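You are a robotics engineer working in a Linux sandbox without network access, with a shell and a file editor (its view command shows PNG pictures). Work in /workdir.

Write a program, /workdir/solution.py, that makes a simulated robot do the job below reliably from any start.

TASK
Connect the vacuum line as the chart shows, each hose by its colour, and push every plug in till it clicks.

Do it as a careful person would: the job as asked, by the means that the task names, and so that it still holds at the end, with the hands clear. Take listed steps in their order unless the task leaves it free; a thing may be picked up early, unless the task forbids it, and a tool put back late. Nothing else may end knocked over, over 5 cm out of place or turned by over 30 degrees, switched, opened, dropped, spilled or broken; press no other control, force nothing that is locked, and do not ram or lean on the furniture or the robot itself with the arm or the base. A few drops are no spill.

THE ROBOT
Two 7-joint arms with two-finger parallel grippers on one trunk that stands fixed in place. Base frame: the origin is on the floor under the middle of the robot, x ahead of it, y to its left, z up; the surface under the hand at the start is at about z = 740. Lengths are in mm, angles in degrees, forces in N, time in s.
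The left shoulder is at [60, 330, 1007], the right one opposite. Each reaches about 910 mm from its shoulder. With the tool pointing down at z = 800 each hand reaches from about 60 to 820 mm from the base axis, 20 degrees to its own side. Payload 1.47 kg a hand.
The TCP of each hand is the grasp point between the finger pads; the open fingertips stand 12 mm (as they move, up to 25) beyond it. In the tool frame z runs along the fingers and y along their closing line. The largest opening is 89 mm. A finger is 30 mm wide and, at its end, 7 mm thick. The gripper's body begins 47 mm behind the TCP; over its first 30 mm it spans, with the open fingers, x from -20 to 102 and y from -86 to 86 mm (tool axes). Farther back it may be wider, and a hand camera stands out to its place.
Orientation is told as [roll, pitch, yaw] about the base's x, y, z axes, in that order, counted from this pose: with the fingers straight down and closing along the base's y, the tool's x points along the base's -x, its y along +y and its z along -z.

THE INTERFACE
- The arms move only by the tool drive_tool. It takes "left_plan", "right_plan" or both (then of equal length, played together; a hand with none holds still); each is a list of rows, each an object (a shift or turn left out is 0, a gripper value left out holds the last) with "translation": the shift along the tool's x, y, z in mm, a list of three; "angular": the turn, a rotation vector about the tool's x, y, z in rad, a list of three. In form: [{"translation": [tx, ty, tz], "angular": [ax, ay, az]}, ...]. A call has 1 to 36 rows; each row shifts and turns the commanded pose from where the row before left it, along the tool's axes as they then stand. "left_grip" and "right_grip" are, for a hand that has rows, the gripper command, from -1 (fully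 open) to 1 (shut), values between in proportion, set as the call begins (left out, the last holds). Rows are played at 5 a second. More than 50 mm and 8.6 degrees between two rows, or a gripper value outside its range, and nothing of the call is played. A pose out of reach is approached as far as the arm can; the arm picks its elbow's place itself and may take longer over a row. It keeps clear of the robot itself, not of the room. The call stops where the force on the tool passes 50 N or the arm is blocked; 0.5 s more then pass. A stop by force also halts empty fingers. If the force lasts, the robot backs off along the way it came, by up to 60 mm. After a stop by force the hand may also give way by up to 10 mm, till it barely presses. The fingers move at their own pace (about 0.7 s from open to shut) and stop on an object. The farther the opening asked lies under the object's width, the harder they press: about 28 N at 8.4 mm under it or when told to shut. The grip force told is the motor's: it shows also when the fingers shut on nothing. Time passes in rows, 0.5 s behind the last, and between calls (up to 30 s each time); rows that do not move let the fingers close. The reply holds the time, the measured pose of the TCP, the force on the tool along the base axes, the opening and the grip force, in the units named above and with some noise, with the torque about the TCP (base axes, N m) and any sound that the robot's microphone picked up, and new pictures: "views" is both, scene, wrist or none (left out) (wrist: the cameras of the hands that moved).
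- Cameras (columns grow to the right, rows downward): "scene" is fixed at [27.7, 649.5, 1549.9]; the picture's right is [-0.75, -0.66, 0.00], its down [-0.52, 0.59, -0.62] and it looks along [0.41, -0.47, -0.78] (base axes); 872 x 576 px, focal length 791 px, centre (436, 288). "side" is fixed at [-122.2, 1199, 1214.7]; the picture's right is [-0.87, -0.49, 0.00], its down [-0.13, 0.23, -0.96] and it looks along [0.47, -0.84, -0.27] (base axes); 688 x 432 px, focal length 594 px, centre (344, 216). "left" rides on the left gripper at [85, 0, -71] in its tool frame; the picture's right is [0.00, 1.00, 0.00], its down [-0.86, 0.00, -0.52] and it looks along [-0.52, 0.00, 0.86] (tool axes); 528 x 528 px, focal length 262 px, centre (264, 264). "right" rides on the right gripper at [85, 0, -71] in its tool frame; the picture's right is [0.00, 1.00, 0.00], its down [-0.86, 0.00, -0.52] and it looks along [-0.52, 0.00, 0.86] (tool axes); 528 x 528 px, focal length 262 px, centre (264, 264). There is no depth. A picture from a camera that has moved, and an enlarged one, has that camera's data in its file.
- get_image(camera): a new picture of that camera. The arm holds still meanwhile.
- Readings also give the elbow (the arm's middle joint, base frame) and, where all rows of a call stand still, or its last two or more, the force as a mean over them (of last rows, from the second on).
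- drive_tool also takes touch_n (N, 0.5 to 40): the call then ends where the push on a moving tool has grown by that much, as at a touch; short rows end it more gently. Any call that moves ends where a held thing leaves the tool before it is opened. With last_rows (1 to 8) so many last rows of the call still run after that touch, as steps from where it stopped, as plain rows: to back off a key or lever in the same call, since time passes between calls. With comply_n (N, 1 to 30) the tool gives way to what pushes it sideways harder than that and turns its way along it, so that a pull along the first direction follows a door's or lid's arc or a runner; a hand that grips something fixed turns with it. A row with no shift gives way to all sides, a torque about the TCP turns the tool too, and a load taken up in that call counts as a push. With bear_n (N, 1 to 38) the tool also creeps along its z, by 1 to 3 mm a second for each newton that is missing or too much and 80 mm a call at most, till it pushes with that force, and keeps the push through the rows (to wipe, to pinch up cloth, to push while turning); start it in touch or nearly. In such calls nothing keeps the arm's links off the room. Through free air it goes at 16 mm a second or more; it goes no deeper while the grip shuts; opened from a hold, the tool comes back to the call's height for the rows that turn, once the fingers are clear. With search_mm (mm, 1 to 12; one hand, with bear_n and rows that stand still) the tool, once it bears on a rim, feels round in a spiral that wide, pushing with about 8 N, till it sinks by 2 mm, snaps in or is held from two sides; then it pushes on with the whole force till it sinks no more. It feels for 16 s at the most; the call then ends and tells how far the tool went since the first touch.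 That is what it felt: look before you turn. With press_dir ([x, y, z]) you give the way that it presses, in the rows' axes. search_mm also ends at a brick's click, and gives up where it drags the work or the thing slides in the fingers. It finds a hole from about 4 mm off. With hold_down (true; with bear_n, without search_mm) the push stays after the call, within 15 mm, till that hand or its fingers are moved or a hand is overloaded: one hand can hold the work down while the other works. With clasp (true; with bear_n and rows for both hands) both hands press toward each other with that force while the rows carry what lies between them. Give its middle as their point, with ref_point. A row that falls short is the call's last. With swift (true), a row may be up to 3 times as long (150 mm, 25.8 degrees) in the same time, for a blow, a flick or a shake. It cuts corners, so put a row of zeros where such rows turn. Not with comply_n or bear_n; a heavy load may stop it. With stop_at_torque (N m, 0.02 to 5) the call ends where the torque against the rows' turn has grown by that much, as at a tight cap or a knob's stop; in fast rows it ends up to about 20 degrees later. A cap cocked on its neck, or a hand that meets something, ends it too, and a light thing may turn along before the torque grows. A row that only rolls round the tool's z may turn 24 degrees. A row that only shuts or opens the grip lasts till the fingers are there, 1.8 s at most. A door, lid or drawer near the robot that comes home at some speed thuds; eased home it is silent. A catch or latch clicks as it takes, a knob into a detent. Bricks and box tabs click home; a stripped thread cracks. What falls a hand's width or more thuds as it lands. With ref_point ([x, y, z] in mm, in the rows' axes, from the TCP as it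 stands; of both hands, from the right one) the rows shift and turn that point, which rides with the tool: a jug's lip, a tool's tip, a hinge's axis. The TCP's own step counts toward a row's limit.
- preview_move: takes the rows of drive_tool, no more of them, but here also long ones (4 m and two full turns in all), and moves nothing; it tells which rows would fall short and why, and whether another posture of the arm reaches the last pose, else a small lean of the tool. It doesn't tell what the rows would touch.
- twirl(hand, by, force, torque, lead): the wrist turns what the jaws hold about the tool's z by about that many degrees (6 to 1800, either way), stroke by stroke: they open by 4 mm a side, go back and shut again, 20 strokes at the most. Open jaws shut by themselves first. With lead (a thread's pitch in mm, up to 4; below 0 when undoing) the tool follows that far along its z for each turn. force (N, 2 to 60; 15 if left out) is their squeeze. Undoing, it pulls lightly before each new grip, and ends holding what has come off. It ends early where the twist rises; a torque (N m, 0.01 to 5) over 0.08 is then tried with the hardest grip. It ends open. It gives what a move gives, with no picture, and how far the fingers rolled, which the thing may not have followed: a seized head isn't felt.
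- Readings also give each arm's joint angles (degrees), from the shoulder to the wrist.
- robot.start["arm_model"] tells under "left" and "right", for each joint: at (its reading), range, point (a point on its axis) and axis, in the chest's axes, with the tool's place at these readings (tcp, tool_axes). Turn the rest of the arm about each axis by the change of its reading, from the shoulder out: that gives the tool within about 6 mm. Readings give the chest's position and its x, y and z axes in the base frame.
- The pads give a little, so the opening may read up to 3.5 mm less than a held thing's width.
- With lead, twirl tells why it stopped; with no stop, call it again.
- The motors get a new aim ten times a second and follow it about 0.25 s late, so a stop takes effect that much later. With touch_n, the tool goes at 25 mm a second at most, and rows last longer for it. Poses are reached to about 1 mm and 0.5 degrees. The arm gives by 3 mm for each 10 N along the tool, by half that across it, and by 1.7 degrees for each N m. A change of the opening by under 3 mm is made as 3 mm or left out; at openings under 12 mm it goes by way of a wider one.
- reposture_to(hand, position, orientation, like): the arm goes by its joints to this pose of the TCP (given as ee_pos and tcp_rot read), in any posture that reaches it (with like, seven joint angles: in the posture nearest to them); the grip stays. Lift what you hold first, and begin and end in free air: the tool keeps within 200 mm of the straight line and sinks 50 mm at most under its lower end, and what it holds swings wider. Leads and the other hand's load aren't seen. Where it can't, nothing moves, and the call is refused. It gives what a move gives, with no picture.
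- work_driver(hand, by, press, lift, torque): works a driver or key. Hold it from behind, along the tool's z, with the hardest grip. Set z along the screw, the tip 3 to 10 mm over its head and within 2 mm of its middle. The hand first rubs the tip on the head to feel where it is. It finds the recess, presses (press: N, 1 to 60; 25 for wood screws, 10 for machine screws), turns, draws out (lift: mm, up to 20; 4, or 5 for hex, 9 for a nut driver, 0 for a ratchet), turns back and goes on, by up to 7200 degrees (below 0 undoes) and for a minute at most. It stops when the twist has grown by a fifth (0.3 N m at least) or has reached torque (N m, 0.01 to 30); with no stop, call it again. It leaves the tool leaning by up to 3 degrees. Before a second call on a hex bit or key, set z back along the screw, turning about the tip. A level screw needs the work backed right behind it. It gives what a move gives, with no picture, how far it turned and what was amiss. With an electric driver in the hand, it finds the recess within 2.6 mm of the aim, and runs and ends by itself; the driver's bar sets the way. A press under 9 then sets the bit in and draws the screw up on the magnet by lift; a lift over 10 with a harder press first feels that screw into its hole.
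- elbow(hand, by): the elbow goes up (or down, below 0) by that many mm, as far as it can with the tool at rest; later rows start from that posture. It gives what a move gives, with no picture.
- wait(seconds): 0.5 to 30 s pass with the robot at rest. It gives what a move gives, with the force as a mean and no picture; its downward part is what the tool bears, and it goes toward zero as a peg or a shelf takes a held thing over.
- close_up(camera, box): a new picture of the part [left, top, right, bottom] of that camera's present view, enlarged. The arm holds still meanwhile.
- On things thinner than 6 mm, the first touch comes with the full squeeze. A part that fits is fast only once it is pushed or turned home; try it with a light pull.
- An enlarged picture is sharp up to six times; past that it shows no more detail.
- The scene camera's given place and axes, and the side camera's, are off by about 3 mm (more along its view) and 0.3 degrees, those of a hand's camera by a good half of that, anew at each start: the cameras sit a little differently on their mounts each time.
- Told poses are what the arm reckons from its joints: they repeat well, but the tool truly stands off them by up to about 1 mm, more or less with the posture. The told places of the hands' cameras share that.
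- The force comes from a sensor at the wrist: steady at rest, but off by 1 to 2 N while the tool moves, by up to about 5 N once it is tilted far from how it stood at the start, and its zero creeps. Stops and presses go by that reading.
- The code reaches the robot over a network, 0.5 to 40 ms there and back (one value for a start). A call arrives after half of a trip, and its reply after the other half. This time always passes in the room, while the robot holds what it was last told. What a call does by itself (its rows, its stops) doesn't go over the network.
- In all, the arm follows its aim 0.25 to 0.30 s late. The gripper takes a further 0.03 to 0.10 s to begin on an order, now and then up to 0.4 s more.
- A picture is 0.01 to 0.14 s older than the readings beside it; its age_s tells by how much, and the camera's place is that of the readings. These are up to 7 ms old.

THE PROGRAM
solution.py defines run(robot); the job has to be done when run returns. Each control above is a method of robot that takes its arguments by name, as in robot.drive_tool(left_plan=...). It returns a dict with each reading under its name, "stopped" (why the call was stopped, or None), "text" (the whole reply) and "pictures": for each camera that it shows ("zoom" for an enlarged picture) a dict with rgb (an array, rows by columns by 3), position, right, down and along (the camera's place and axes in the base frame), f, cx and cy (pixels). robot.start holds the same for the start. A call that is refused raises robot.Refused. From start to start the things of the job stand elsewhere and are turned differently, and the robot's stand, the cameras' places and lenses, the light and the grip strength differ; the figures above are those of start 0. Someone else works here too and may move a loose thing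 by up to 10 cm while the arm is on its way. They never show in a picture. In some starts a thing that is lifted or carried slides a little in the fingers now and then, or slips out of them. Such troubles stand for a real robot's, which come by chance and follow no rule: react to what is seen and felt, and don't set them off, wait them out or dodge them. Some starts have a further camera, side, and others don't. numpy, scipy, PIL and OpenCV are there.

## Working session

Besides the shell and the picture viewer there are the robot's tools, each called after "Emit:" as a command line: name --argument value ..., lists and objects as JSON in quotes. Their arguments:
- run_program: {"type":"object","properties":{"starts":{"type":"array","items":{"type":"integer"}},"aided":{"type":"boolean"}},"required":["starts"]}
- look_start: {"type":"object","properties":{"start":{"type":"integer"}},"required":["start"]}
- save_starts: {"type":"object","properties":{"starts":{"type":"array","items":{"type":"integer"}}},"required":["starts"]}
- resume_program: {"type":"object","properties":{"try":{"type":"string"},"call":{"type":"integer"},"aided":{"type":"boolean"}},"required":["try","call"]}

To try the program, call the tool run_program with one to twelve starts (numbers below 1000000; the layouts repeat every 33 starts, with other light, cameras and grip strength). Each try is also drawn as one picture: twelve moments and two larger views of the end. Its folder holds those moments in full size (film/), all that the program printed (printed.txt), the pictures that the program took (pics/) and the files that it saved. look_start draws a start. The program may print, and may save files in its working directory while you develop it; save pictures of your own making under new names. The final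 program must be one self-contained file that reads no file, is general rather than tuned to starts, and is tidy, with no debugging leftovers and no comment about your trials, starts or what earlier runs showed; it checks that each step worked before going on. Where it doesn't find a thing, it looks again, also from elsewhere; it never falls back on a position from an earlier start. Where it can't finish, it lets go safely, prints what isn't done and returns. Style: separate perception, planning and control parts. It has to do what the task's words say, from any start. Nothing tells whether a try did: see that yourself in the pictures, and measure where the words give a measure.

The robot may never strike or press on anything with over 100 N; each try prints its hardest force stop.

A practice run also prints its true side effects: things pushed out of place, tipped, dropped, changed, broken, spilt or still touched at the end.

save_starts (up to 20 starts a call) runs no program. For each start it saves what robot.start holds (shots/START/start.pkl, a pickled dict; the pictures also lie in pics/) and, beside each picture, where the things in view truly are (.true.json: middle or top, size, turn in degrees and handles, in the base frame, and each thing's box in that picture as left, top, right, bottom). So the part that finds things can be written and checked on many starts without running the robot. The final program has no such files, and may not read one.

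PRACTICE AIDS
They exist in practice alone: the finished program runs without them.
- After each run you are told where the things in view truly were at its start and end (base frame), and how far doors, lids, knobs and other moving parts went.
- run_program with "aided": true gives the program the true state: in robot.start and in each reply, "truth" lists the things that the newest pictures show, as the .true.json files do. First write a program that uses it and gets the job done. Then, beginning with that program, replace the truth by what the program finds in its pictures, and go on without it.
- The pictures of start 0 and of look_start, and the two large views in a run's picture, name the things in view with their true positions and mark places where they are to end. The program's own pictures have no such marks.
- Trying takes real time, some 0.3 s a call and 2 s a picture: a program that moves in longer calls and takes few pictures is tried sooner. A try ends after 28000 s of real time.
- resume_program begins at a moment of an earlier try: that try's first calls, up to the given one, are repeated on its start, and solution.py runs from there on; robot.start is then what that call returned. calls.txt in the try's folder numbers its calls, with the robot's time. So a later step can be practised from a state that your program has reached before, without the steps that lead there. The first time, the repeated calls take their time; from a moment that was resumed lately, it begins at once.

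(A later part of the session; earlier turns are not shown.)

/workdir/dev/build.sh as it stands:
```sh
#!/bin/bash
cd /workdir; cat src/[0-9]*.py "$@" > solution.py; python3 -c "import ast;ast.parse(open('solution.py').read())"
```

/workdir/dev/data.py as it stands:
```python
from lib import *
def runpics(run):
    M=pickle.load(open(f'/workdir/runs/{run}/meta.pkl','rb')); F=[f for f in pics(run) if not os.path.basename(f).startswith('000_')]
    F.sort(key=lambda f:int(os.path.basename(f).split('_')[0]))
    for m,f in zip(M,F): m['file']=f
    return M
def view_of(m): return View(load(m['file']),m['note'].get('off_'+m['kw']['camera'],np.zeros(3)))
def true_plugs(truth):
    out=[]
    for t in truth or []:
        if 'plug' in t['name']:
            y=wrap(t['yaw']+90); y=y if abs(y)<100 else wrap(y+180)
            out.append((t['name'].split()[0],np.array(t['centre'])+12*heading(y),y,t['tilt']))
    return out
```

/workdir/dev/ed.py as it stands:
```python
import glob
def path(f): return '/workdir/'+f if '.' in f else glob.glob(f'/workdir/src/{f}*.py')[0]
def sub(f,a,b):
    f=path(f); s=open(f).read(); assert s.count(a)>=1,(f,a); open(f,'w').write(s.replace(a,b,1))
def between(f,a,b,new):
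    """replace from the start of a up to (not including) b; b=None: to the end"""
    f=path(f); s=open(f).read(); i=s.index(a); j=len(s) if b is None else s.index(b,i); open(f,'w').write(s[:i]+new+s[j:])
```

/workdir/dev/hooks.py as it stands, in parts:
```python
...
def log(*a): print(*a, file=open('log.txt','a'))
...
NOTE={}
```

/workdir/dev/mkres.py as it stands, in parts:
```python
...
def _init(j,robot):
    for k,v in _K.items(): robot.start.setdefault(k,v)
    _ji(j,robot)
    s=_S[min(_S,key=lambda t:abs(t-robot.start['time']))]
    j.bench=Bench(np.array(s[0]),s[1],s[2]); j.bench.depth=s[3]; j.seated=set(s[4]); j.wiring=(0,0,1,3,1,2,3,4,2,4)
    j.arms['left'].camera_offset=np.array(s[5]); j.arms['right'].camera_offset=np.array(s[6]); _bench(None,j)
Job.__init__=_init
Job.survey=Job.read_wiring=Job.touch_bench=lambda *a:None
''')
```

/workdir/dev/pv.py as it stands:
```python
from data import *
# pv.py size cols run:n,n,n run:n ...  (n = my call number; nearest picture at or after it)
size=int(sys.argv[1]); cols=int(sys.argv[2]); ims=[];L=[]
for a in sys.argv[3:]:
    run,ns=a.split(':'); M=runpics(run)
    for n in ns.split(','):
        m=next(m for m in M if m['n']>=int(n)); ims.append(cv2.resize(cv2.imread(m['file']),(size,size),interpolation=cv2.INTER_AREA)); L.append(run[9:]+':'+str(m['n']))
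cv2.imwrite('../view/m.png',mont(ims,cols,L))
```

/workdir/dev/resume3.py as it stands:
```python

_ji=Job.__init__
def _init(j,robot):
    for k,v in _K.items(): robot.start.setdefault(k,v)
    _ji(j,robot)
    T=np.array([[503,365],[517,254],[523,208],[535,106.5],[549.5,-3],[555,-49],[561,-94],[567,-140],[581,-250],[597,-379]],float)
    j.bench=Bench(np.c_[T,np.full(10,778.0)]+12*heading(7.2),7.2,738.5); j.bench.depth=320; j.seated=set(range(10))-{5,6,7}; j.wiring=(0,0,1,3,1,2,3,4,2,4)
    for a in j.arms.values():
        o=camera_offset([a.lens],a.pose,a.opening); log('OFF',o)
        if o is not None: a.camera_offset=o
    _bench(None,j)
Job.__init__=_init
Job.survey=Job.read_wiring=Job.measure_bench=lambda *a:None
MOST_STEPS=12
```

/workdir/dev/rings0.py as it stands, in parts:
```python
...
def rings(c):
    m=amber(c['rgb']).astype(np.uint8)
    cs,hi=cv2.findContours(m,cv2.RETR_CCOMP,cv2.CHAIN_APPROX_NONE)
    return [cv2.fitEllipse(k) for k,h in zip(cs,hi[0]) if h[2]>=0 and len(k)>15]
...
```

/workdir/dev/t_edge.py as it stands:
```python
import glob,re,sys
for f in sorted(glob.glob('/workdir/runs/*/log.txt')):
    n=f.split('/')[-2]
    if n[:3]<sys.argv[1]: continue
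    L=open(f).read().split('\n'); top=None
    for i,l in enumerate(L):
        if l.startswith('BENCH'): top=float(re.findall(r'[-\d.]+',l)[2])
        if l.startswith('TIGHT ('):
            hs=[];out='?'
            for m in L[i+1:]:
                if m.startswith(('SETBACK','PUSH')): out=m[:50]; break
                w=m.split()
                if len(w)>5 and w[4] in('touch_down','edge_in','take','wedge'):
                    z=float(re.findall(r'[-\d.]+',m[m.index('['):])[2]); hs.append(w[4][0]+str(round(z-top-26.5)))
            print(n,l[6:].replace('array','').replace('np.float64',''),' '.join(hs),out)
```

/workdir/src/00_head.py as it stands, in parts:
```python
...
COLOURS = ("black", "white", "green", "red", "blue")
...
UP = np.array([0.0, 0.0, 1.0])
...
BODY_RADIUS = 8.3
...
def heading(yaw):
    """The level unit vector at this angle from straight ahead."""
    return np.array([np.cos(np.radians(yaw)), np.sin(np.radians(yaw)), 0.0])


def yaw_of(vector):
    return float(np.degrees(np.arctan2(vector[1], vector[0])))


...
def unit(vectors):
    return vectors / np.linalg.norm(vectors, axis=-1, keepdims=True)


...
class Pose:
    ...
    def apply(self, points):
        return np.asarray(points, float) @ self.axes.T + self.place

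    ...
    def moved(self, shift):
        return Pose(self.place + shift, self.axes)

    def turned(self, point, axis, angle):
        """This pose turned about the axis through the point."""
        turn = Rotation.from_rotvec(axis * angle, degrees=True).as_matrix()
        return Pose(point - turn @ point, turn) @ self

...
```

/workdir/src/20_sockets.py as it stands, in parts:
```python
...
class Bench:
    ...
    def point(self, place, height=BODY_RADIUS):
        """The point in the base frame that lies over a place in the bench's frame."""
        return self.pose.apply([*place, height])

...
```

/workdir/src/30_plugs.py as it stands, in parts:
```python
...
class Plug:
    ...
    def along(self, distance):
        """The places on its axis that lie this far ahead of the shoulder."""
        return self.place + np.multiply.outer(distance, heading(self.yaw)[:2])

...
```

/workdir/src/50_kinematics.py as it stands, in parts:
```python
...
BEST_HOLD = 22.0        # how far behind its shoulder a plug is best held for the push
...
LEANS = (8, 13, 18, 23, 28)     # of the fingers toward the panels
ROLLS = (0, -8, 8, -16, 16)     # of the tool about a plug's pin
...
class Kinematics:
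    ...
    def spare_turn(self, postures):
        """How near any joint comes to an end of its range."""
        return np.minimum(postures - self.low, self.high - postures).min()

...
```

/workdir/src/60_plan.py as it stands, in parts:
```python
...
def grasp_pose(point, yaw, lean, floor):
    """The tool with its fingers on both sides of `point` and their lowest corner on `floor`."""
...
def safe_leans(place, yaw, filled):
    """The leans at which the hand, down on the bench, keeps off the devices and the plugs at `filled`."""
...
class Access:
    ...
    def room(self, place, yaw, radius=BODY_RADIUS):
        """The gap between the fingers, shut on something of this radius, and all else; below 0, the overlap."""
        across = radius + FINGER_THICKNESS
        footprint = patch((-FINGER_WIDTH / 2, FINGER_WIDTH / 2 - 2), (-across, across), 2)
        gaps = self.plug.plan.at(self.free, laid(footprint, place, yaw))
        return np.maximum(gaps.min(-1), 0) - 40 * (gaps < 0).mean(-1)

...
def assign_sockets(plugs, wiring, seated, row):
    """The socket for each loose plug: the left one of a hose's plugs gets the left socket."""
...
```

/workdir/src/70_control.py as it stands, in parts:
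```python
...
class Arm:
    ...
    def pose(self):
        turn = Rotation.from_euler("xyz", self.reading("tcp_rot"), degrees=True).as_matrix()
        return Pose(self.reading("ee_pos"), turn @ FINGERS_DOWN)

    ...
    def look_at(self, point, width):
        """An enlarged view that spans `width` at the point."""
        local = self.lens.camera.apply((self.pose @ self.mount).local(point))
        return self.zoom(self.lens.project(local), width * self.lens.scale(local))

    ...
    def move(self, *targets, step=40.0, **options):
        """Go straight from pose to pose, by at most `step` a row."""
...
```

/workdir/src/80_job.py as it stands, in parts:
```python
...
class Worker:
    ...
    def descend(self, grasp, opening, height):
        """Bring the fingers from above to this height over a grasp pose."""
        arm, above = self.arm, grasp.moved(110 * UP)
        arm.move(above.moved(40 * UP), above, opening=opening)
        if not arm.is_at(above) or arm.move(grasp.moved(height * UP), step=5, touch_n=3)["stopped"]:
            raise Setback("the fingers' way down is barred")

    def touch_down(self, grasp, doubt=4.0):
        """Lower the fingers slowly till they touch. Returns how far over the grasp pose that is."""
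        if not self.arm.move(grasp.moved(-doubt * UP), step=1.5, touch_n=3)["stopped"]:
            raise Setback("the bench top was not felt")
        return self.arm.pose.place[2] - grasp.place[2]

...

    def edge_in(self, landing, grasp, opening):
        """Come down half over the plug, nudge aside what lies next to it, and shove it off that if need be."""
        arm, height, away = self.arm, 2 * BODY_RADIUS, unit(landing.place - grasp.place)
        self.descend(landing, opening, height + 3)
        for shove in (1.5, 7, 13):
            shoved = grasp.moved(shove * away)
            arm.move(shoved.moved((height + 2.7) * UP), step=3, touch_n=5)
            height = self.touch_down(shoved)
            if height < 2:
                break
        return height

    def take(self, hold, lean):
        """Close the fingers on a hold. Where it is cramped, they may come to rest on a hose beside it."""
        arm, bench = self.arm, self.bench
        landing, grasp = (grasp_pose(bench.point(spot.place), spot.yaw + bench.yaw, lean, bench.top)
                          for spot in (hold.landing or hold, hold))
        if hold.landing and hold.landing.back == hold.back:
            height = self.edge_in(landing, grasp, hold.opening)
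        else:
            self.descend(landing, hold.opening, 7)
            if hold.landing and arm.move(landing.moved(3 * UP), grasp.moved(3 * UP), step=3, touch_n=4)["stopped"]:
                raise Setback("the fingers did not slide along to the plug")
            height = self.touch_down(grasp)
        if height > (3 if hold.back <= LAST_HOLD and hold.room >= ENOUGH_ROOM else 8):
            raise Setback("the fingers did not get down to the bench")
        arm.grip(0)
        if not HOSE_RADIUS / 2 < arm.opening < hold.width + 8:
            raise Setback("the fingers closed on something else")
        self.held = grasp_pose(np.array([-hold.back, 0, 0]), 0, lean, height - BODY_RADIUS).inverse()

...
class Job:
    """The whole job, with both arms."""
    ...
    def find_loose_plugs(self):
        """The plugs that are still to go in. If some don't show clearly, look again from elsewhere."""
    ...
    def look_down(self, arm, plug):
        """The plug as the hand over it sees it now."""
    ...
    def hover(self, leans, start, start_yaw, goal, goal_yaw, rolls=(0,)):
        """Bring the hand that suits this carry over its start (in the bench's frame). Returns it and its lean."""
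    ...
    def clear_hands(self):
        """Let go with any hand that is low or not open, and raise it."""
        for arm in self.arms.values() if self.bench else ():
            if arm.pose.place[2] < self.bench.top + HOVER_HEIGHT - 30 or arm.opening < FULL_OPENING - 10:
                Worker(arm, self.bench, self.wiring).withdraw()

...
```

View /workdir/view/m.png

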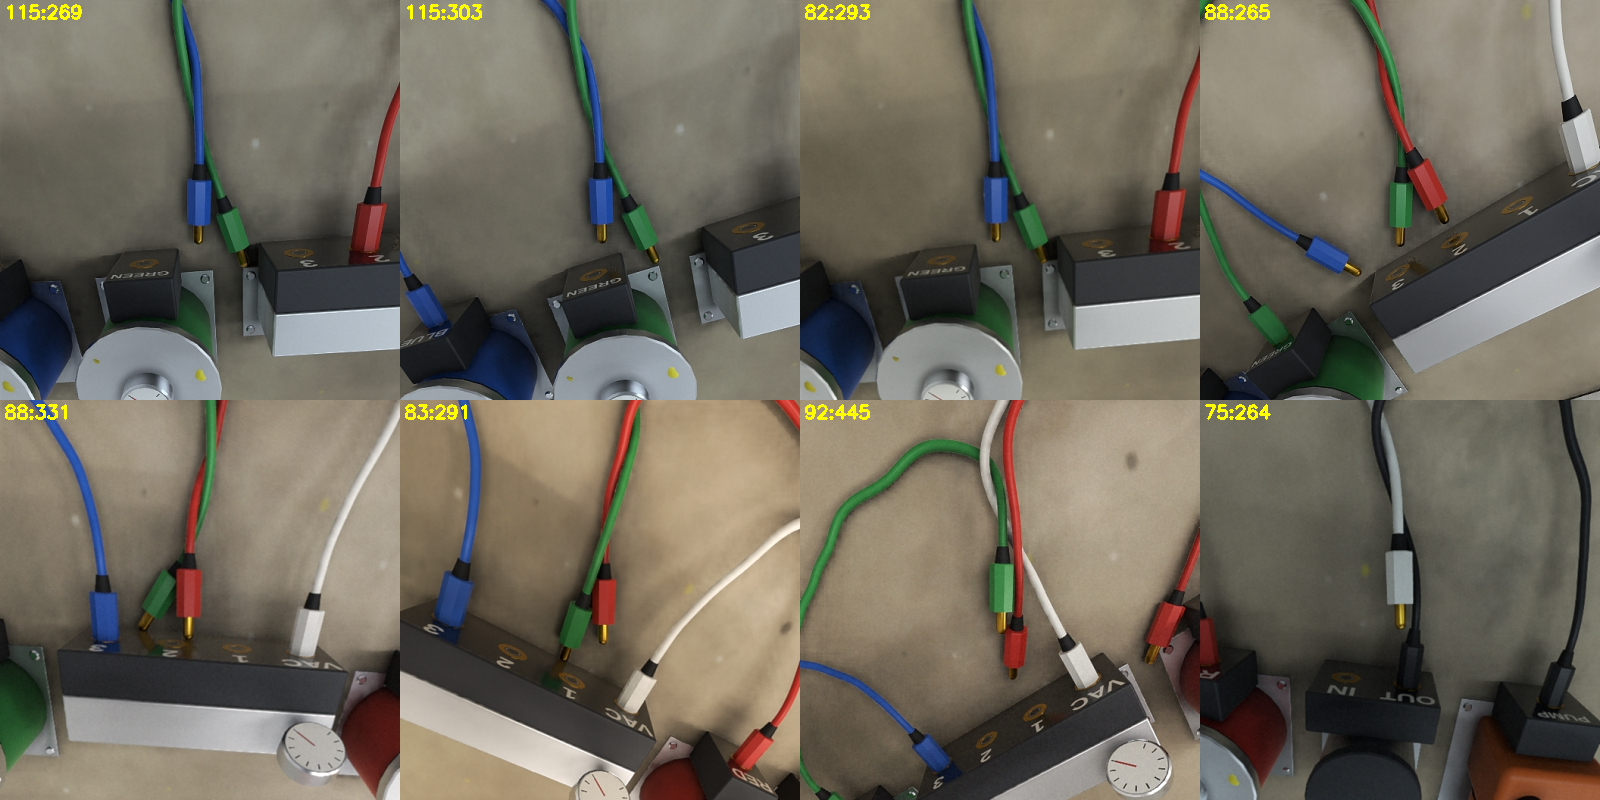

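```bash
cd /workdir/dev && sed -i 's/Job.survey=Job.read_wiring=Job.touch_bench=lambda/Job.survey=Job.read_wiring=Job.measure_bench=lambda/; s/_bench(None,j)$/_bench(None,j); j.first=s[7]/' mkres.py && python3 mkres.py 024_start115:267 023_start88:328 019_start83:288 023_start92:442 019_start75:262 && cd .. && cat > dev/exp.py <<'EOF'

def _exp(j):
    for k,var in enumerate(['zig','far','drag','ahead','twist']):
        sock=j.first; col=j.wiring[sock]; b=j.bench
        plugs=j.find_loose_plugs(); plug=next(p for p,s in assign_sockets(plugs,j.wiring,j.seated,b.row).items() if s==sock); NOTE['colour']=col
        leans=safe_leans(plug.along(-BEST_HOLD-4),plug.yaw,b.row[sorted(j.seated)]) or LEANS
        try:
            w,least=j.hover(leans,plug.along(-BEST_HOLD),plug.yaw,b.rings[sock]-BEST_HOLD*heading(b.yaw),0,ROLLS)
            acc=j.look_down(w.arm,plug); arm=w.arm
            hold=min(acc.holds,key=lambda h:abs(h.back-14)); lean=hold.leans[0]
            side=max((-1,1),key=lambda s:acc.room(hold.place+12*s*heading(hold.yaw+90)[:2],hold.yaw))
            log('EXP',var,COLOURS[col],acc.plug.place,round(acc.plug.yaw),hold.back,lean,round(hold.room,1),side)
            g=grasp_pose(b.point(hold.place),hold.yaw+b.yaw,lean,b.top)
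            fw=heading(hold.yaw+b.yaw); away=side*heading(hold.yaw+b.yaw+90)
            op=21.6
            H=lambda:round(arm.pose.place[2]-g.place[2],1)
            pic=lambda:arm.look_at(arm.pose.apply([-5,0,17]),110)
            w.descend(g.moved(12*away),op,19.6)
            arm.move(g.moved(1.5*away+19.3*UP),step=3,touch_n=5); h=w.touch_down(g.moved(1.5*away)); log('H0',round(h,1))
            arm.move(g.moved(1.5*away+(h+2.7)*UP),g.moved(5*away+(h+2.7)*UP),step=3,touch_n=5); h=w.touch_down(g.moved(5*away)); log('H1',round(h,1))
            pic(); p=arm.pose; kw=dict(step=2,bear_n=5,press_dir=(-UP@p.axes).tolist())
            if var=='drag': arm.move(p.moved(-25*fw),p.moved(-5*fw),**kw)
            if var=='ahead': arm.move(p.moved(-15*fw),p,p.moved(-15*fw),p,p.moved(-5*fw),**kw)
            if var=='far': arm.move(p.moved(22*away),p,**kw)
            if var=='zig': arm.move(*[p.moved(s*4*away) for s in (1,-1,1,-1,1,-1,0)],**kw)
            if var=='twist':
                c=p.place-(op/2+3.5)*away
                arm.move(*[p.turned(c,UP,s*14) for s in (1,-1,1,-1,0)],**kw)
            log('H',H(),arm.force); pic()
        except Setback as e: log('SETBACK',e)
        j.clear_hands()
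Job.run=_exp
EOF
dev/build.sh dev/hooks.py dev/hooks2.py dev/resume.py dev/exp.py
```

```text
(no output)
```

Emit:
resume_program --try "024_start115" --call 267 --aided true

```text
start 115: the program ran to its end; ended at 618 s after 86 calls; force stops 0; side effects: none; picture: runs/038_start115/film.png
truly, at the start (base frame, mm): black hose middle [281.0, 442.0, 737.0]; black hose plug middle [414.0, 443.0, 741.0], turned -116.0 degrees; black hose plug middle [363.0, 338.0, 741.0], turned -116.0 degrees; white hose middle [275.0, 165.0, 739.0]; white hose plug middle [397.0, 119.0, 741.0], turned -133.0 degrees; white hose plug middle [348.0, 76.0, 741.0], turned -111.0 degrees; red hose middle [330.0, 158.0, 737.0]; red hose plug middle [460.0, 175.0, 741.0], turned -112.0 degrees; red hose plug middle [424.0, 63.0, 741.0], turned -108.0 degrees; green hose middle [294.0, -135.0, 739.0]; green hose plug middle [385.0, -33.0, 741.0], turned -66.0 degrees; green hose plug middle [422.0, -145.0, 741.0], turned -67.0 degrees; blue hose middle [280.0, -244.0, 738.0]; blue hose plug middle [398.0, -207.0, 742.0], turned -102.0 degrees; blue hose plug middle [398.0, -310.0, 741.0], turned -95.0 degrees
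truly, at the end (base frame, mm): black hose middle [369.0, 389.0, 753.0]; black hose plug middle [484.0, 449.0, 773.0], turned -88.0 degrees; black hose plug middle [488.0, 337.0, 772.0], turned -88.0 degrees; white hose middle [383.0, 181.0, 757.0]; white hose plug middle [489.0, 291.0, 773.0], turned -88.0 degrees; white hose plug middle [497.0, 78.0, 773.0], turned -88.0 degrees; red hose middle [386.0, 84.0, 753.0]; red hose plug middle [493.0, 189.0, 773.0], turned -88.0 degrees; red hose plug middle [500.0, -14.0, 773.0], turned -88.0 degrees; green hose middle [388.0, -66.0, 751.0]; green hose plug middle [498.0, 32.0, 773.0], turned -87.0 degrees; green hose plug middle [502.0, -119.0, 741.0], turned -70.0 degrees; blue hose middle [380.0, -225.0, 746.0]; blue hose plug middle [480.0, -147.0, 742.0], turned -99.0 degrees; blue hose plug middle [509.0, -300.0, 773.0], turned -88.0 degrees
```

Emit:
resume_program --try "019_start83" --call 288 --aided true

```text
start 83: the program ran to its end; ended at 649 s after 95 calls; force stops 0; side effects: none; picture: runs/039_start83/film.png
truly, at the start (base frame, mm): black hose middle [325.0, 377.0, 751.0]; black hose plug middle [428.0, 459.0, 756.0], turned -77.0 degrees; black hose plug middle [454.0, 346.0, 756.0], turned -77.0 degrees; white hose middle [375.0, 252.0, 751.0]; white hose plug middle [504.0, 285.0, 756.0], turned -102.0 degrees; white hose plug middle [480.0, 171.0, 756.0], turned -102.0 degrees; red hose middle [365.0, 14.0, 754.0]; red hose plug middle [474.0, 99.0, 756.0], turned -76.0 degrees; red hose plug middle [487.0, -16.0, 756.0], turned -76.0 degrees; green hose middle [385.0, -104.0, 753.0]; green hose plug middle [501.0, -74.0, 757.0], turned -107.0 degrees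; green hose plug middle [502.0, -181.0, 756.0], turned -102.0 degrees; blue hose middle [335.0, -150.0, 753.0]; blue hose plug middle [466.0, -147.0, 756.0], turned -114.0 degrees; blue hose plug middle [424.0, -244.0, 756.0], turned -111.0 degrees
truly, at the end (base frame, mm): black hose middle [450.0, 364.0, 769.0]; black hose plug middle [564.0, 427.0, 787.0], turned -86.0 degrees; black hose plug middle [571.0, 315.0, 787.0], turned -86.0 degrees; white hose middle [471.0, 156.0, 772.0]; white hose plug middle [574.0, 269.0, 787.0], turned -86.0 degrees; white hose plug middle [588.0, 57.0, 787.0], turned -87.0 degrees; red hose middle [462.0, 66.0, 763.0]; red hose plug middle [581.0, 168.0, 787.0], turned -86.0 degrees; red hose plug middle [562.0, 10.0, 756.0], turned -67.0 degrees; green hose middle [479.0, -101.0, 762.0]; green hose plug middle [578.0, -17.0, 757.0], turned -97.0 degrees; green hose plug middle [605.0, -191.0, 787.0], turned -87.0 degrees; blue hose middle [499.0, -208.0, 775.0]; blue hose plug middle [597.0, -81.0, 787.0], turned -86.0 degrees; blue hose plug middle [613.0, -321.0, 787.0], turned -87.0 degrees
```

Emit:
resume_program --try "023_start88" --call 328 --aided true

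```text
start 88: the program ran to its end; ended at 707 s after 95 calls; force stops 0; side effects: none; picture: runs/040_start88/film.png
truly, at the start (base frame, mm): black hose middle [248.0, 244.0, 752.0]; black hose plug middle [333.0, 340.0, 755.0], turned -69.0 degrees; black hose plug middle [383.0, 239.0, 755.0], turned -69.0 degrees; white hose middle [357.0, 213.0, 750.0]; white hose plug middle [479.0, 266.0, 755.0], turned -92.0 degrees; white hose plug middle [474.0, 150.0, 755.0], turned -92.0 degrees; red hose middle [379.0, -122.0, 752.0]; red hose plug middle [395.0, 1.0, 755.0], turned -37.0 degrees; red hose plug middle [491.0, -45.0, 755.0], turned -31.0 degrees; green hose middle [386.0, -129.0, 754.0]; green hose plug middle [517.0, -136.0, 755.0], turned -119.0 degrees; green hose plug middle [465.0, -238.0, 755.0], turned -120.0 degrees; blue hose middle [432.0, -235.0, 754.0]; blue hose plug middle [558.0, -192.0, 755.0], turned -97.0 degrees; blue hose plug middle [543.0, -306.0, 755.0], turned -96.0 degrees
truly, at the end (base frame, mm): black hose middle [393.0, 296.0, 767.0]; black hose plug middle [503.0, 365.0, 786.0], turned -83.0 degrees; black hose plug middle [517.0, 254.0, 786.0], turned -83.0 degrees; white hose middle [427.0, 89.0, 771.0]; white hose plug middle [523.0, 208.0, 786.0], turned -82.0 degrees; white hose plug middle [550.0, -3.0, 786.0], turned -83.0 degrees; red hose middle [428.0, -5.0, 759.0]; red hose plug middle [536.0, 107.0, 786.0], turned -82.0 degrees; red hose plug middle [544.0, -91.0, 756.0], turned -87.0 degrees; green hose middle [454.0, -170.0, 762.0]; green hose plug middle [551.0, -115.0, 755.0], turned -113.0 degrees; green hose plug middle [581.0, -250.0, 786.0], turned -84.0 degrees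; blue hose middle [477.0, -273.0, 774.0]; blue hose plug middle [567.0, -140.0, 786.0], turned -82.0 degrees; blue hose plug middle [597.0, -379.0, 786.0], turned -83.0 degrees; hose chart middle [880.0, -55.0, 879.0], turned -89.0 degrees
```

```bash
cd /workdir && for r in 038_start115 039_start83 040_start88; do echo $r; grep -E "^(EXP|H|SETB|Trace|  File|[A-Za-z]*Error)" runs/$r/log.txt | tr '\n' ' ' | sed 's/EXP/\n/g'; echo; done; cd dev; A=""; for r in 038_start115 039_start83 040_start88; do n=$(grep "_exp/<lambda>" ../runs/$r/log.txt | awk 'NR%2==0{print substr($1,2)}' | paste -sd,); A="$A $r:$n"; done; python3 pv.py 300 5 $A
```

```text
038_start115

 zig blue [ -19.4 -204.7] -5 14.0 8 -9.7 -1 H0 10.2 H1 9.6 H 6.8 [-1.1 -0.5  5.1] 
 far blue [ -16.9 -208.4] -6 14.0 8 -8.2 -1 H0 10.5 H1 10.1 H 6.8 [-0.2 -0.8  5.3] 
 drag blue [ -15.5 -211.1] -5 14.0 8 -7.0 -1 H0 9.0 H1 9.6 H 6.6 [-2.4  0.6  5. ] 
 ahead blue [ -20.2 -216.1] -9 14.0 8 -5.8 -1 H0 9.5 H1 9.2 H 7.0 [1.8 0.1 4.4] 
 twist blue [ -25.  -219.9] -10 14.0 8 -6.5 -1 H0 8.9 H1 9.2 H 6.8 [-0.8  0.2  4.7] 
039_start83

 zig red [-40.5 -36. ] 25 14.0 8 -9.5 1 H0 17.0 H1 15.8 H 10.4 [-1.2 -0.2  5.2] 
 far red [-38.2 -34.1] 23 14.0 8 -9.2 1 H0 17.2 H1 14.5 H 10.0 [-0.1  0.6  4.4] 
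 drag red [-36.1 -35.3] 19 14.0 8 -9.3 1 H0 17.6 H1 12.6 H 9.8 [-2.5 -0.1  6.5] 
 ahead red [-32.7 -34.5] 21 18.0 8 -9.0 1 H0 16.5 H1 13.7 H 10.5 [0.7 1.4 5.4] 
 twist red [-31.6 -36.9] 20 14.0 8 -8.3 1 H0 17.6 H1 14.2 H -0.1 [1.6 2.1 5.6] 
040_start88

 zig red [-14.8 -78.6] 2 14.0 8 -10.2 1 H0 16.4 H1 16.3 H 15.6 [-1.   0.4  5.6] 
 far red [-15. -75.] 3 14.0 8 -9.0 1 H0 16.2 H1 16.5 H 2.9 [-1.  1.  5.] 
 drag red [-15.4 -76.5] 1 14.0 8 -9.0 1 H0 16.3 H1 14.5 H 0.4 [-0.5  0.3  1. ] 
 ahead red [-17.9 -79. ] 0 14.0 8 -6.3 1 H0 16.2 H1 13.7 H 0.4 [1.5 0.5 3.5] 
 twist red [-17.9 -79.6] -1 14.0 8 -6.8 1 H0 16.1 H1 13.8 H 0.3 [0.2 0.6 2.1] 
```

View /workdir/view/m.png

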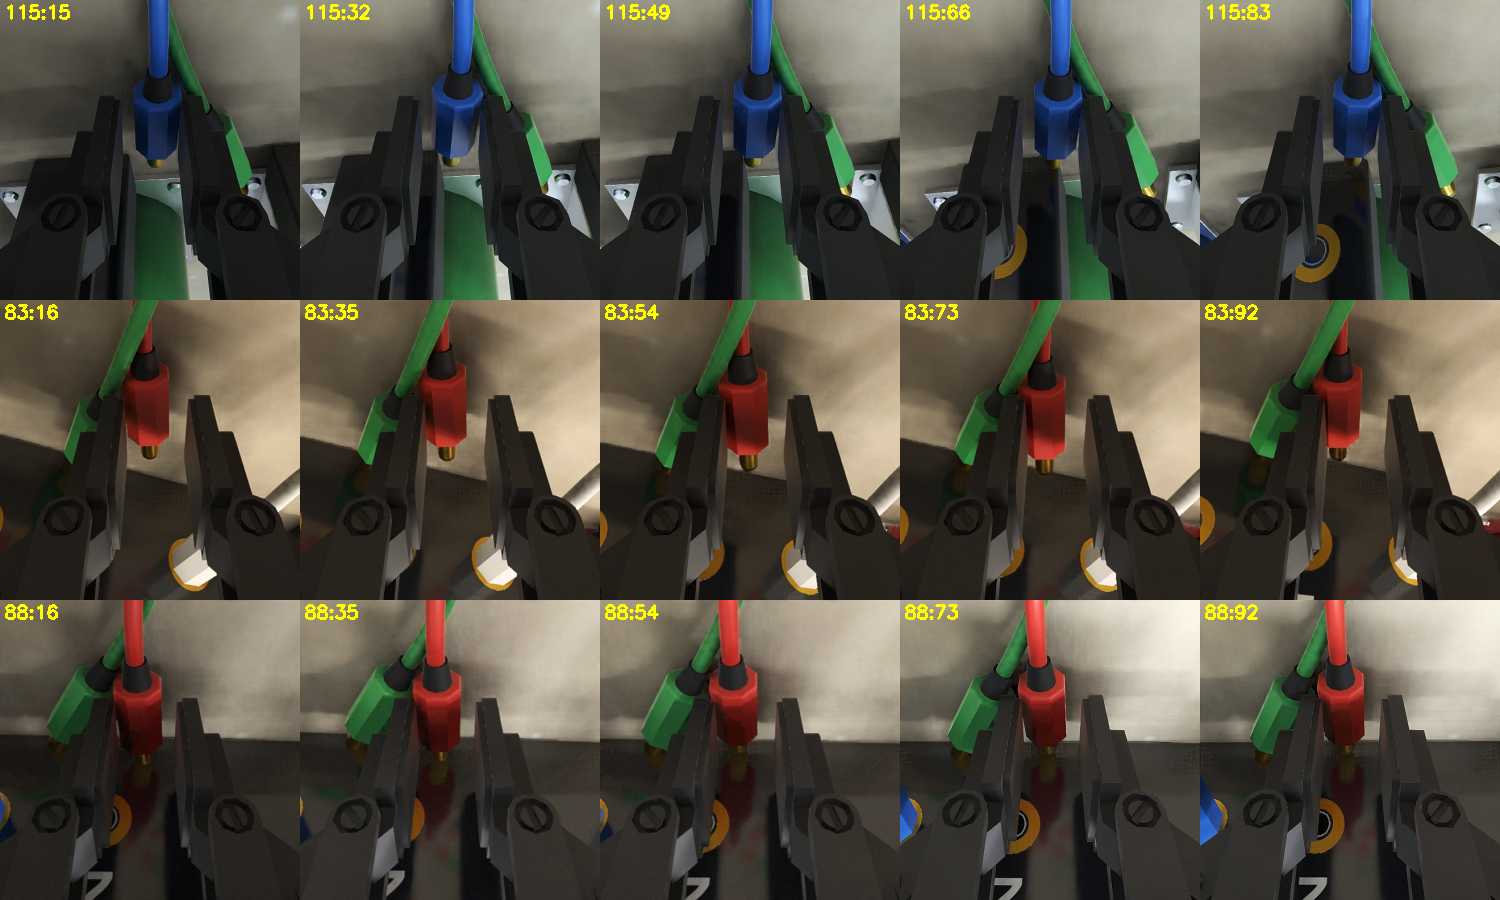

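```bash
cd /workdir/dev && python3 - <<'EOF'
from ed import *
between('80','    def edge_in(','    def take(','''    def edge_in(self, landing, grasp, opening):
        """Come down half over the plug and nudge aside what lies next to it, or else wriggle in between the two."""
        arm, height, away = self.arm, 2 * BODY_RADIUS, unit(landing.place - grasp.place)
        self.descend(landing, opening, height + 3)
        for shove in (1.5, 5):
            shoved = grasp.moved(shove * away)
            arm.move(shoved.moved((height + 2.7) * UP), step=3, touch_n=5)
            height = self.touch_down(shoved)
            if height < 2:
                return height
        rest = arm.pose
        back = rest.moved(15 * heading(yaw_of(rest.axes[:, 0])))     # leaves the hand room to twist
        twist = min(12.0, arm.kinematics.spare_turn(arm.joints) / 2)
        twisted = [back.turned(back.place, UP, way * twist) for way in (1, -1, 1, -1)]
        arm.move(*twisted, rest, step=2, bear_n=5, press_dir=(-UP @ rest.axes).tolist())
        return arm.pose.place[2] - grasp.place[2]

''')
EOF
cd .. && echo "MOST_STEPS=10" > dev/few.py && dev/build.sh dev/hooks.py dev/hooks2.py dev/resume.py dev/few.py
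```

```text
(no output)
```

Emit:
resume_program --try "024_start115" --call 267 --aided true

```text
start 115: the program ran to its end; ended at 579 s after 81 calls; force stops 0; side effects: none; picture: runs/041_start115/film.png
truly, at the start (base frame, mm): black hose middle [281.0, 442.0, 737.0]; black hose plug middle [414.0, 443.0, 741.0], turned -116.0 degrees; black hose plug middle [363.0, 338.0, 741.0], turned -116.0 degrees; white hose middle [275.0, 165.0, 739.0]; white hose plug middle [397.0, 119.0, 741.0], turned -133.0 degrees; white hose plug middle [348.0, 76.0, 741.0], turned -111.0 degrees; red hose middle [330.0, 158.0, 737.0]; red hose plug middle [460.0, 175.0, 741.0], turned -112.0 degrees; red hose plug middle [424.0, 63.0, 741.0], turned -108.0 degrees; green hose middle [294.0, -135.0, 739.0]; green hose plug middle [385.0, -33.0, 741.0], turned -66.0 degrees; green hose plug middle [422.0, -145.0, 741.0], turned -67.0 degrees; blue hose middle [280.0, -244.0, 738.0]; blue hose plug middle [398.0, -207.0, 742.0], turned -102.0 degrees; blue hose plug middle [398.0, -310.0, 741.0], turned -95.0 degrees
truly, at the end (base frame, mm): black hose middle [369.0, 389.0, 753.0]; black hose plug middle [484.0, 449.0, 773.0], turned -88.0 degrees; black hose plug middle [488.0, 337.0, 772.0], turned -88.0 degrees; white hose middle [383.0, 181.0, 757.0]; white hose plug middle [489.0, 291.0, 773.0], turned -88.0 degrees; white hose plug middle [497.0, 78.0, 773.0], turned -88.0 degrees; red hose middle [386.0, 84.0, 753.0]; red hose plug middle [493.0, 189.0, 773.0], turned -88.0 degrees; red hose plug middle [500.0, -14.0, 773.0], turned -88.0 degrees; green hose middle [390.0, -73.0, 756.0]; green hose plug middle [498.0, 32.0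, 773.0], turned -88.0 degrees; green hose plug middle [505.0, -171.0, 772.0], turned -88.0 degrees; blue hose middle [400.0, -183.0, 754.0]; blue hose plug middle [501.0, -60.0, 773.0], turned -88.0 degrees; blue hose plug middle [509.0, -300.0, 773.0], turned -89.0 degrees
```

Emit:
resume_program --try "019_start83" --call 288 --aided true

```text
start 83: the program ran to its end; ended at 666 s after 135 calls; force stops 0; side effects: none; picture: runs/042_start83/film.png
truly, at the start (base frame, mm): black hose middle [325.0, 377.0, 751.0]; black hose plug middle [428.0, 459.0, 756.0], turned -77.0 degrees; black hose plug middle [454.0, 346.0, 756.0], turned -77.0 degrees; white hose middle [375.0, 252.0, 751.0]; white hose plug middle [504.0, 285.0, 756.0], turned -102.0 degrees; white hose plug middle [480.0, 171.0, 756.0], turned -102.0 degrees; red hose middle [365.0, 14.0, 754.0]; red hose plug middle [474.0, 99.0, 756.0], turned -76.0 degrees; red hose plug middle [487.0, -16.0, 756.0], turned -76.0 degrees; green hose middle [385.0, -104.0, 753.0]; green hose plug middle [501.0, -74.0, 757.0], turned -107.0 degrees; green hose plug middle [502.0, -181.0, 756.0], turned -102.0 degrees; blue hose middle [335.0, -150.0, 753.0]; blue hose plug middle [466.0, -147.0, 756.0], turned -114.0 degrees; blue hose plug middle [424.0, -244.0, 756.0], turned -111.0 degrees
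truly, at the end (base frame, mm): black hose middle [450.0, 364.0, 769.0]; black hose plug middle [564.0, 427.0, 787.0], turned -86.0 degrees; black hose plug middle [571.0, 315.0, 787.0], turned -86.0 degrees; white hose middle [471.0, 156.0, 771.0]; white hose plug middle [574.0, 269.0, 787.0], turned -85.0 degrees; white hose plug middle [588.0, 57.0, 787.0], turned -87.0 degrees; red hose middle [477.0, 57.0, 769.0]; red hose plug middle [581.0, 168.0, 787.0], turned -86.0 degrees; red hose plug middle [594.0, -35.0, 787.0], turned -86.0 degrees; green hose middle [488.0, -96.0, 767.0]; green hose plug middle [591.0, 11.0, 787.0], turned -87.0 degrees; green hose plug middle [605.0, -191.0, 787.0], turned -87.0 degrees; blue hose middle [499.0, -209.0, 773.0]; blue hose plug middle [597.0, -81.0, 787.0], turned -85.0 degrees; blue hose plug middle [613.0, -321.0, 787.0], turned -87.0 degrees
```

Emit:
resume_program --try "023_start88" --call 328 --aided true

```text
start 88: the program ran to its end; ended at 762 s after 141 calls; force stops 0; side effects: none; picture: runs/043_start88/film.png
truly, at the start (base frame, mm): black hose middle [248.0, 244.0, 752.0]; black hose plug middle [333.0, 340.0, 755.0], turned -69.0 degrees; black hose plug middle [383.0, 239.0, 755.0], turned -69.0 degrees; white hose middle [357.0, 213.0, 750.0]; white hose plug middle [479.0, 266.0, 755.0], turned -92.0 degrees; white hose plug middle [474.0, 150.0, 755.0], turned -92.0 degrees; red hose middle [379.0, -122.0, 752.0]; red hose plug middle [395.0, 1.0, 755.0], turned -37.0 degrees; red hose plug middle [491.0, -45.0, 755.0], turned -31.0 degrees; green hose middle [386.0, -129.0, 754.0]; green hose plug middle [517.0, -136.0, 755.0], turned -119.0 degrees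; green hose plug middle [465.0, -238.0, 755.0], turned -120.0 degrees; blue hose middle [432.0, -235.0, 754.0]; blue hose plug middle [558.0, -192.0, 755.0], turned -97.0 degrees; blue hose plug middle [543.0, -306.0, 755.0], turned -96.0 degrees
truly, at the end (base frame, mm): black hose middle [393.0, 296.0, 767.0]; black hose plug middle [503.0, 365.0, 786.0], turned -83.0 degrees; black hose plug middle [517.0, 254.0, 786.0], turned -83.0 degrees; white hose middle [427.0, 89.0, 770.0]; white hose plug middle [523.0, 208.0, 786.0], turned -82.0 degrees; white hose plug middle [550.0, -3.0, 786.0], turned -83.0 degrees; red hose middle [439.0, -8.0, 766.0]; red hose plug middle [536.0, 107.0, 786.0], turned -82.0 degrees; red hose plug middle [561.0, -94.0, 786.0], turned -83.0 degrees; green hose middle [458.0, -163.0, 769.0]; green hose plug middle [555.0, -49.0, 786.0], turned -83.0 degrees; green hose plug middle [581.0, -250.0, 786.0], turned -83.0 degrees; blue hose middle [477.0, -273.0, 773.0]; blue hose plug middle [567.0, -140.0, 786.0], turned -82.0 degrees; blue hose plug middle [597.0, -379.0, 786.0], turned -84.0 degrees
```

```bash
cd /workdir && python3 dev/t_edge.py 041; for r in 041_start115 042_start83 043_start88; do echo $r; grep -E "^(STEP|PULL|SETB|PUSH|HELD|REGR|INSP|Trace)" runs/$r/log.txt | cut -c1-120; done; dev/build.sh dev/hooks.py dev/hooks2.py dev/K.py dev/resume3.py
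```

```text
041_start115 (14.0, ([  0., -12.]), -8.8, 8, (11.0)) e20 t11 e14 t10 e6 t7 PUSH True [0.6 0.2 0. ]
042_start83 (10.0, ([-0., 12.]), -8.8, 8, 0.0) e20 t18 e20 t15 e0 t0 SETBACK the plug was caught or lost on the way
041_start115
STEP 0 #4 blue [ -17. -205.] -6 -> 7 
REGRIP -0.5
PUSH True [0.6 0.2 0. ]
STEP 1 #43 green [   2. -215.] -23 -> 8 
PUSH True [-0.6  0.5  0.3]
042_start83
STEP 0 #4 red [-41. -36.] 26 -> 6 
HELD 0.72 [ 4.  -0.3 -0.1] -1 err [-0.3  0.5 -0.2 -1.5]
SETBACK the plug was caught or lost on the way
STEP 1 #31 green [-12. -79.] -18 -> 5 
HELD 0.77 [-2.9  0.2  0.2] -9 err [ 0.2  0.  -0.9 -0.6]
REGRIP 5.2
PUSH True [-1.   0.2  0.4]
STEP 2 #72 red [ -16. -106.] -30 -> 6 
PULL (62.0, array([-75., -81.]), -22, 15.2, array([-28.,   4.]))
STEP 3 #95 red [-47. -87.] -36 -> 6 
HELD 0.62 [-1.8  0.4  0. ] -15 err [ 0.7 -0.  -2.9  0. ]
PUSH True [-0.4 -0.2 -0.9]
043_start88
STEP 0 #4 green [ -14. -106.] -29 -> 5 
PULL (154.0, array([-156.,  -85.]), 38, 5.2, array([-44., -19.]))
STEP 1 #27 green [ -35. -104.] -25 -> 5 
PULL (146.0, array([-172.,  -87.]), 41, 6.2, array([-61., -30.]))
STEP 2 #50 red [ -63. -106.] -30 -> 6 
PUSH True [0.4 0.2 0.2]
STEP 3 #80 green [-54. -38.] 35 -> 5 
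PULL (86.0, array([-131.,  -96.]), 32, 6.4, array([-55., -59.]))
STEP 4 #103 green [-106. -107.] 32 -> 5 
PUSH True [ 0.6  0.1 -0.2]
```

Emit:
resume_program --try "034_start502579" --call 241 --aided true

```text
start 502579: the program ran to its end; ended at 771 s after 242 calls; force stops 0; side effects: none; picture: runs/044_start502579/film.png
truly, at the start (base frame, mm): black hose middle [248.0, 244.0, 744.0]; black hose plug middle [333.0, 340.0, 746.0], turned -69.0 degrees; black hose plug middle [383.0, 239.0, 747.0], turned -69.0 degrees; white hose middle [357.0, 213.0, 742.0]; white hose plug middle [479.0, 266.0, 746.0], turned -92.0 degrees; white hose plug middle [474.0, 150.0, 746.0], turned -92.0 degrees; red hose middle [379.0, -122.0, 743.0]; red hose plug middle [395.0, 1.0, 746.0], turned -37.0 degrees; red hose plug middle [491.0, -45.0, 747.0], turned -31.0 degrees; green hose middle [386.0, -129.0, 746.0]; green hose plug middle [517.0, -136.0, 746.0], turned -119.0 degrees; green hose plug middle [465.0, -238.0, 747.0], turned -120.0 degrees; blue hose middle [432.0, -235.0, 746.0]; blue hose plug middle [558.0, -192.0, 746.0], turned -97.0 degrees; blue hose plug middle [543.0, -306.0, 746.0], turned -96.0 degrees
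truly, at the end (base frame, mm): black hose middle [393.0, 295.0, 759.0]; black hose plug middle [503.0, 365.0, 778.0], turned -83.0 degrees; black hose plug middle [517.0, 254.0, 778.0], turned -82.0 degrees; white hose middle [426.0, 89.0, 762.0]; white hose plug middle [523.0, 208.0, 778.0], turned -82.0 degrees; white hose plug middle [549.0, -3.0, 778.0], turned -84.0 degrees; red hose middle [439.0, -7.0, 758.0]; red hose plug middle [536.0, 107.0, 778.0], turned -82.0 degrees; red hose plug middle [561.0, -94.0, 778.0], turned -83.0 degrees; green hose middle [457.0, -165.0, 762.0]; green hose plug middle [555.0, -49.0, 778.0], turned -82.0 degrees; green hose plug middle [581.0, -250.0, 778.0], turned -84.0 degrees; blue hose middle [476.0, -273.0, 769.0]; blue hose plug middle [567.0, -140.0, 778.0], turned -82.0 degrees; blue hose plug middle [598.0, -379.0, 778.0], turned -83.0 degrees
```

```bash
cd /workdir && python3 dev/t_edge.py 044; for r in 044_start502579; do echo $r; grep -E "^(STEP|PULL|SETB|PUSH|HELD|REGR|INSP|Trace)" runs/$r/log.txt | cut -c1-120; done; grep -A12 "^HELD 0.72" runs/042_start83/log.txt | cut -c1-300
```

```text
044_start502579 (14.0, ([  0., -12.]), -3.2, 28, (13.0)) e21 t14 e17 t16 e2 t2 PUSH True [-1.2  0.5  0.1]
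044_start502579
STEP 0 #4 green [ -13. -126.] -29 -> 5 
REGRIP 3.2
PUSH True [-1.2  0.5  0.1]
STEP 1 #47 blue [   6. -176.] 25 -> 7 
PULL (78.0, array([ -68., -203.]), 13, 17.4, array([-57.,  17.]))
STEP 2 #68 blue [ -65. -148.] 38 -> 7 
HELD 0.74 [-1.4 -0.1 -0.8] -7 err [ 0.  -1.3 -1.8 -0.3]
PUSH True [ 0.7 -0.4  0. ]
STEP 3 #98 red [2. 2.] 30 -> 6 
PULL (62.0, array([-64., -43.]), 23, -5.6, array([-53., -70.]))
SETBACK the fingers' way down is barred
STEP 4 #116 red [5. 4.] 32 -> 6 
PULL (62.0, array([-65., -43.]), 22, -5.6, array([-55., -69.]))
STEP 5 #138 red [6. 5.] 33 -> 6 
PULL (62.0, array([-64., -44.]), 24, -5.6, array([-51., -72.]))
SETBACK the fingers' way down is barred
STEP 6 #156 red [5. 5.] 32 -> 6 
PULL (62.0, array([-65., -44.]), 23, -5.3, array([-53., -70.]))
STEP 7 #178 red [-14. -66.] -21 -> 6 
PULL (98.0, array([-106.,  -31.]), -18, 4.4, array([-79., -39.]))
STEP 8 #201 red [-122. -137.] -56 -> 6 
PUSH True [ 1.2 -0.1 -0.4]
HELD 0.72 [ 4.  -0.3 -0.1] -1 err [-0.3  0.5 -0.2 -1.5]
   #17 t=504.0 dri l plug_in [549.7  13.2 773.9] [ 0.  -7.9 29.3] F [-1.  -0.7  0.5] w 16.3 27.6 q [  32   34    4  104  -14   39 -105] e [ 235  218 1220]
   #18 t=506.8 dri l plug_in [550.1  12.2 828.2] [-0.1 -8.  29.3] F [-0.2  0.5 -1.1] w 16.3 27.6 q [  31   29    5  103  -13   46 -106] e [ 218  231 1239]
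   #19 t=509.6 dri l plug_in [562.1 -36.8 827.7] [ 0.1 -9.5  3.8] F [-0.1  0.6 -0.9] w 16.3 28.2 q [  29   34   10   96  -17   44 -127] e [ 235  222 1222]
   #20 t=510.7 dri l plug_in [560.7 -36.5 820.7] [ 0.1 -9.4  3.7] F [ 0.   0.2 -1.3] w 16.3 28.5 q [  29   34   10   97  -18   44 -127] e [ 237  221 1221] stopped in row 3 (left hand): the force on the tool changed by as much as was asked; the commanded pose now lies on the row's line, as far along 
   #21 t=511.9 dri l plug_in [563.5 -37.2 828.5] [ 0.  -9.5  3.8] F [-0.3  0.1 -1.5] w 16.3 27.9 q [  29   34   11   96  -18   45 -127] e [ 236  222 1222]
   #22 t=517.2 dri l plug_in [549.3  11.9 776.6] [-0.4 -8.  29.5] F [-0.3  0.1 -0.8] w 16.3 27.7 q [  30   34    5  104  -16   39 -104] e [ 236  223 1221]
SETBACK the plug was caught or lost on the way
   #23 t=518.2 dri l let_go [549.3  11.9 776.8] [-0.5 -8.  29.5] F [-0.5  0.2 -0.2] w 29.7 0.1 q [  30   34    5  104  -16   39 -104] e [ 236  223 1221]
   #24 t=522.8 dri l withdraw [546.3  10.9 873.6] [-0.5 -8.  29.5] F [-0.7  0.2 -0.7] w 29.7 0.1 q [  28   24    8  102  -13   51 -107] e [ 204  244 1253]
   #25 t=524.2 dri l withdraw [503.5   6.6 986.8] [-0.5 -8.  29.4] F [-0.3  0.  -0.6] w 29.7 0.0 q [  29   12   11  100  -10   65 -107] e [ 152  267 1283]
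   #26 t=525.3 dri l withdraw [503.5   6.6 987.3] [-0.5 -8.  29.4] F [-0.4 -0.1 -0.6] w 88.8 0.1 q [  29   12   11  100  -10   65 -107] e [ 152  267 1283]
   #27 t=527.3 rep l reposture [ 421.9  272.  1037.9] [-0.2  0.   3.9] F [-0.4  0.1 -0.3] w 88.8 0.1 q [  10  -22   -1  127    0   75 -167] e [   0  342 1298]
```

```bash
cd /workdir/dev; grep "look_down" ../runs/044_start502579/log.txt | awk '{print $1}' | paste -sd' '; python3 pv.py 520 3 044_start502579:99,106,117,157,179,202; cat t_pull.py | cut -c1-240
```

```text
#7 #49 #51 #71 #101 #104 #119 #122 #141 #144 #159 #162 #181 #184 #204
from data import *
W=(0,0,1,3,1,2,3,4,2,4)
for run in sys.argv[1:]:
  for d in sorted(glob.glob(f'/workdir/runs/{run}*/meta.pkl')):
    r=d.split('/')[-2]
    for m in runpics(r):
        if not m['who'].endswith('pull_free/look_down'): continue
        n=m['note']; b=Bench(*n['bench'][:3]); b.depth=n['bench'][3]
        plan=Map(view_of(m),b); P=find_plugs(plan,n['colour'])
        if not P: continue
        p=min(P,key=lambda p:np.linalg.norm(p.place-n['plug'][0]))
        a=Access(p,W,set(n['seated']))
        B=a.bundle_pull(); (B or len(sys.argv)==2) and print(r,m['n'],COLOURS[p.colour],p.place.round(),B and (B[0].back,round(float(B[0].room),1),B[1].round())); continue
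        if not B and len(sys.argv)>2: continue
        h,s=a.best_pull(62,35,lambda p:0,lambda:0)
        print(r,m['n'],COLOURS[p.colour],p.place.round(),'bundles',[(int(x.back),round(float(x.room))) for x in B][::2],'->',h.back,h.width,round(float(h.room),1),s.round())
        if B:
            x=min(B,key=lambda x:abs(x.back-62)); o=sorted(a.pulls(x,lambda p:0),key=lambda o:o[0]); o2=sorted(a.pulls(h,lambda p:0),key=lambda o:o[0])
            print('     ',[(round(float(c),1),s.round()) for c,s in o[:3]],'chosen',round(float(o2[0][0]),1))
```

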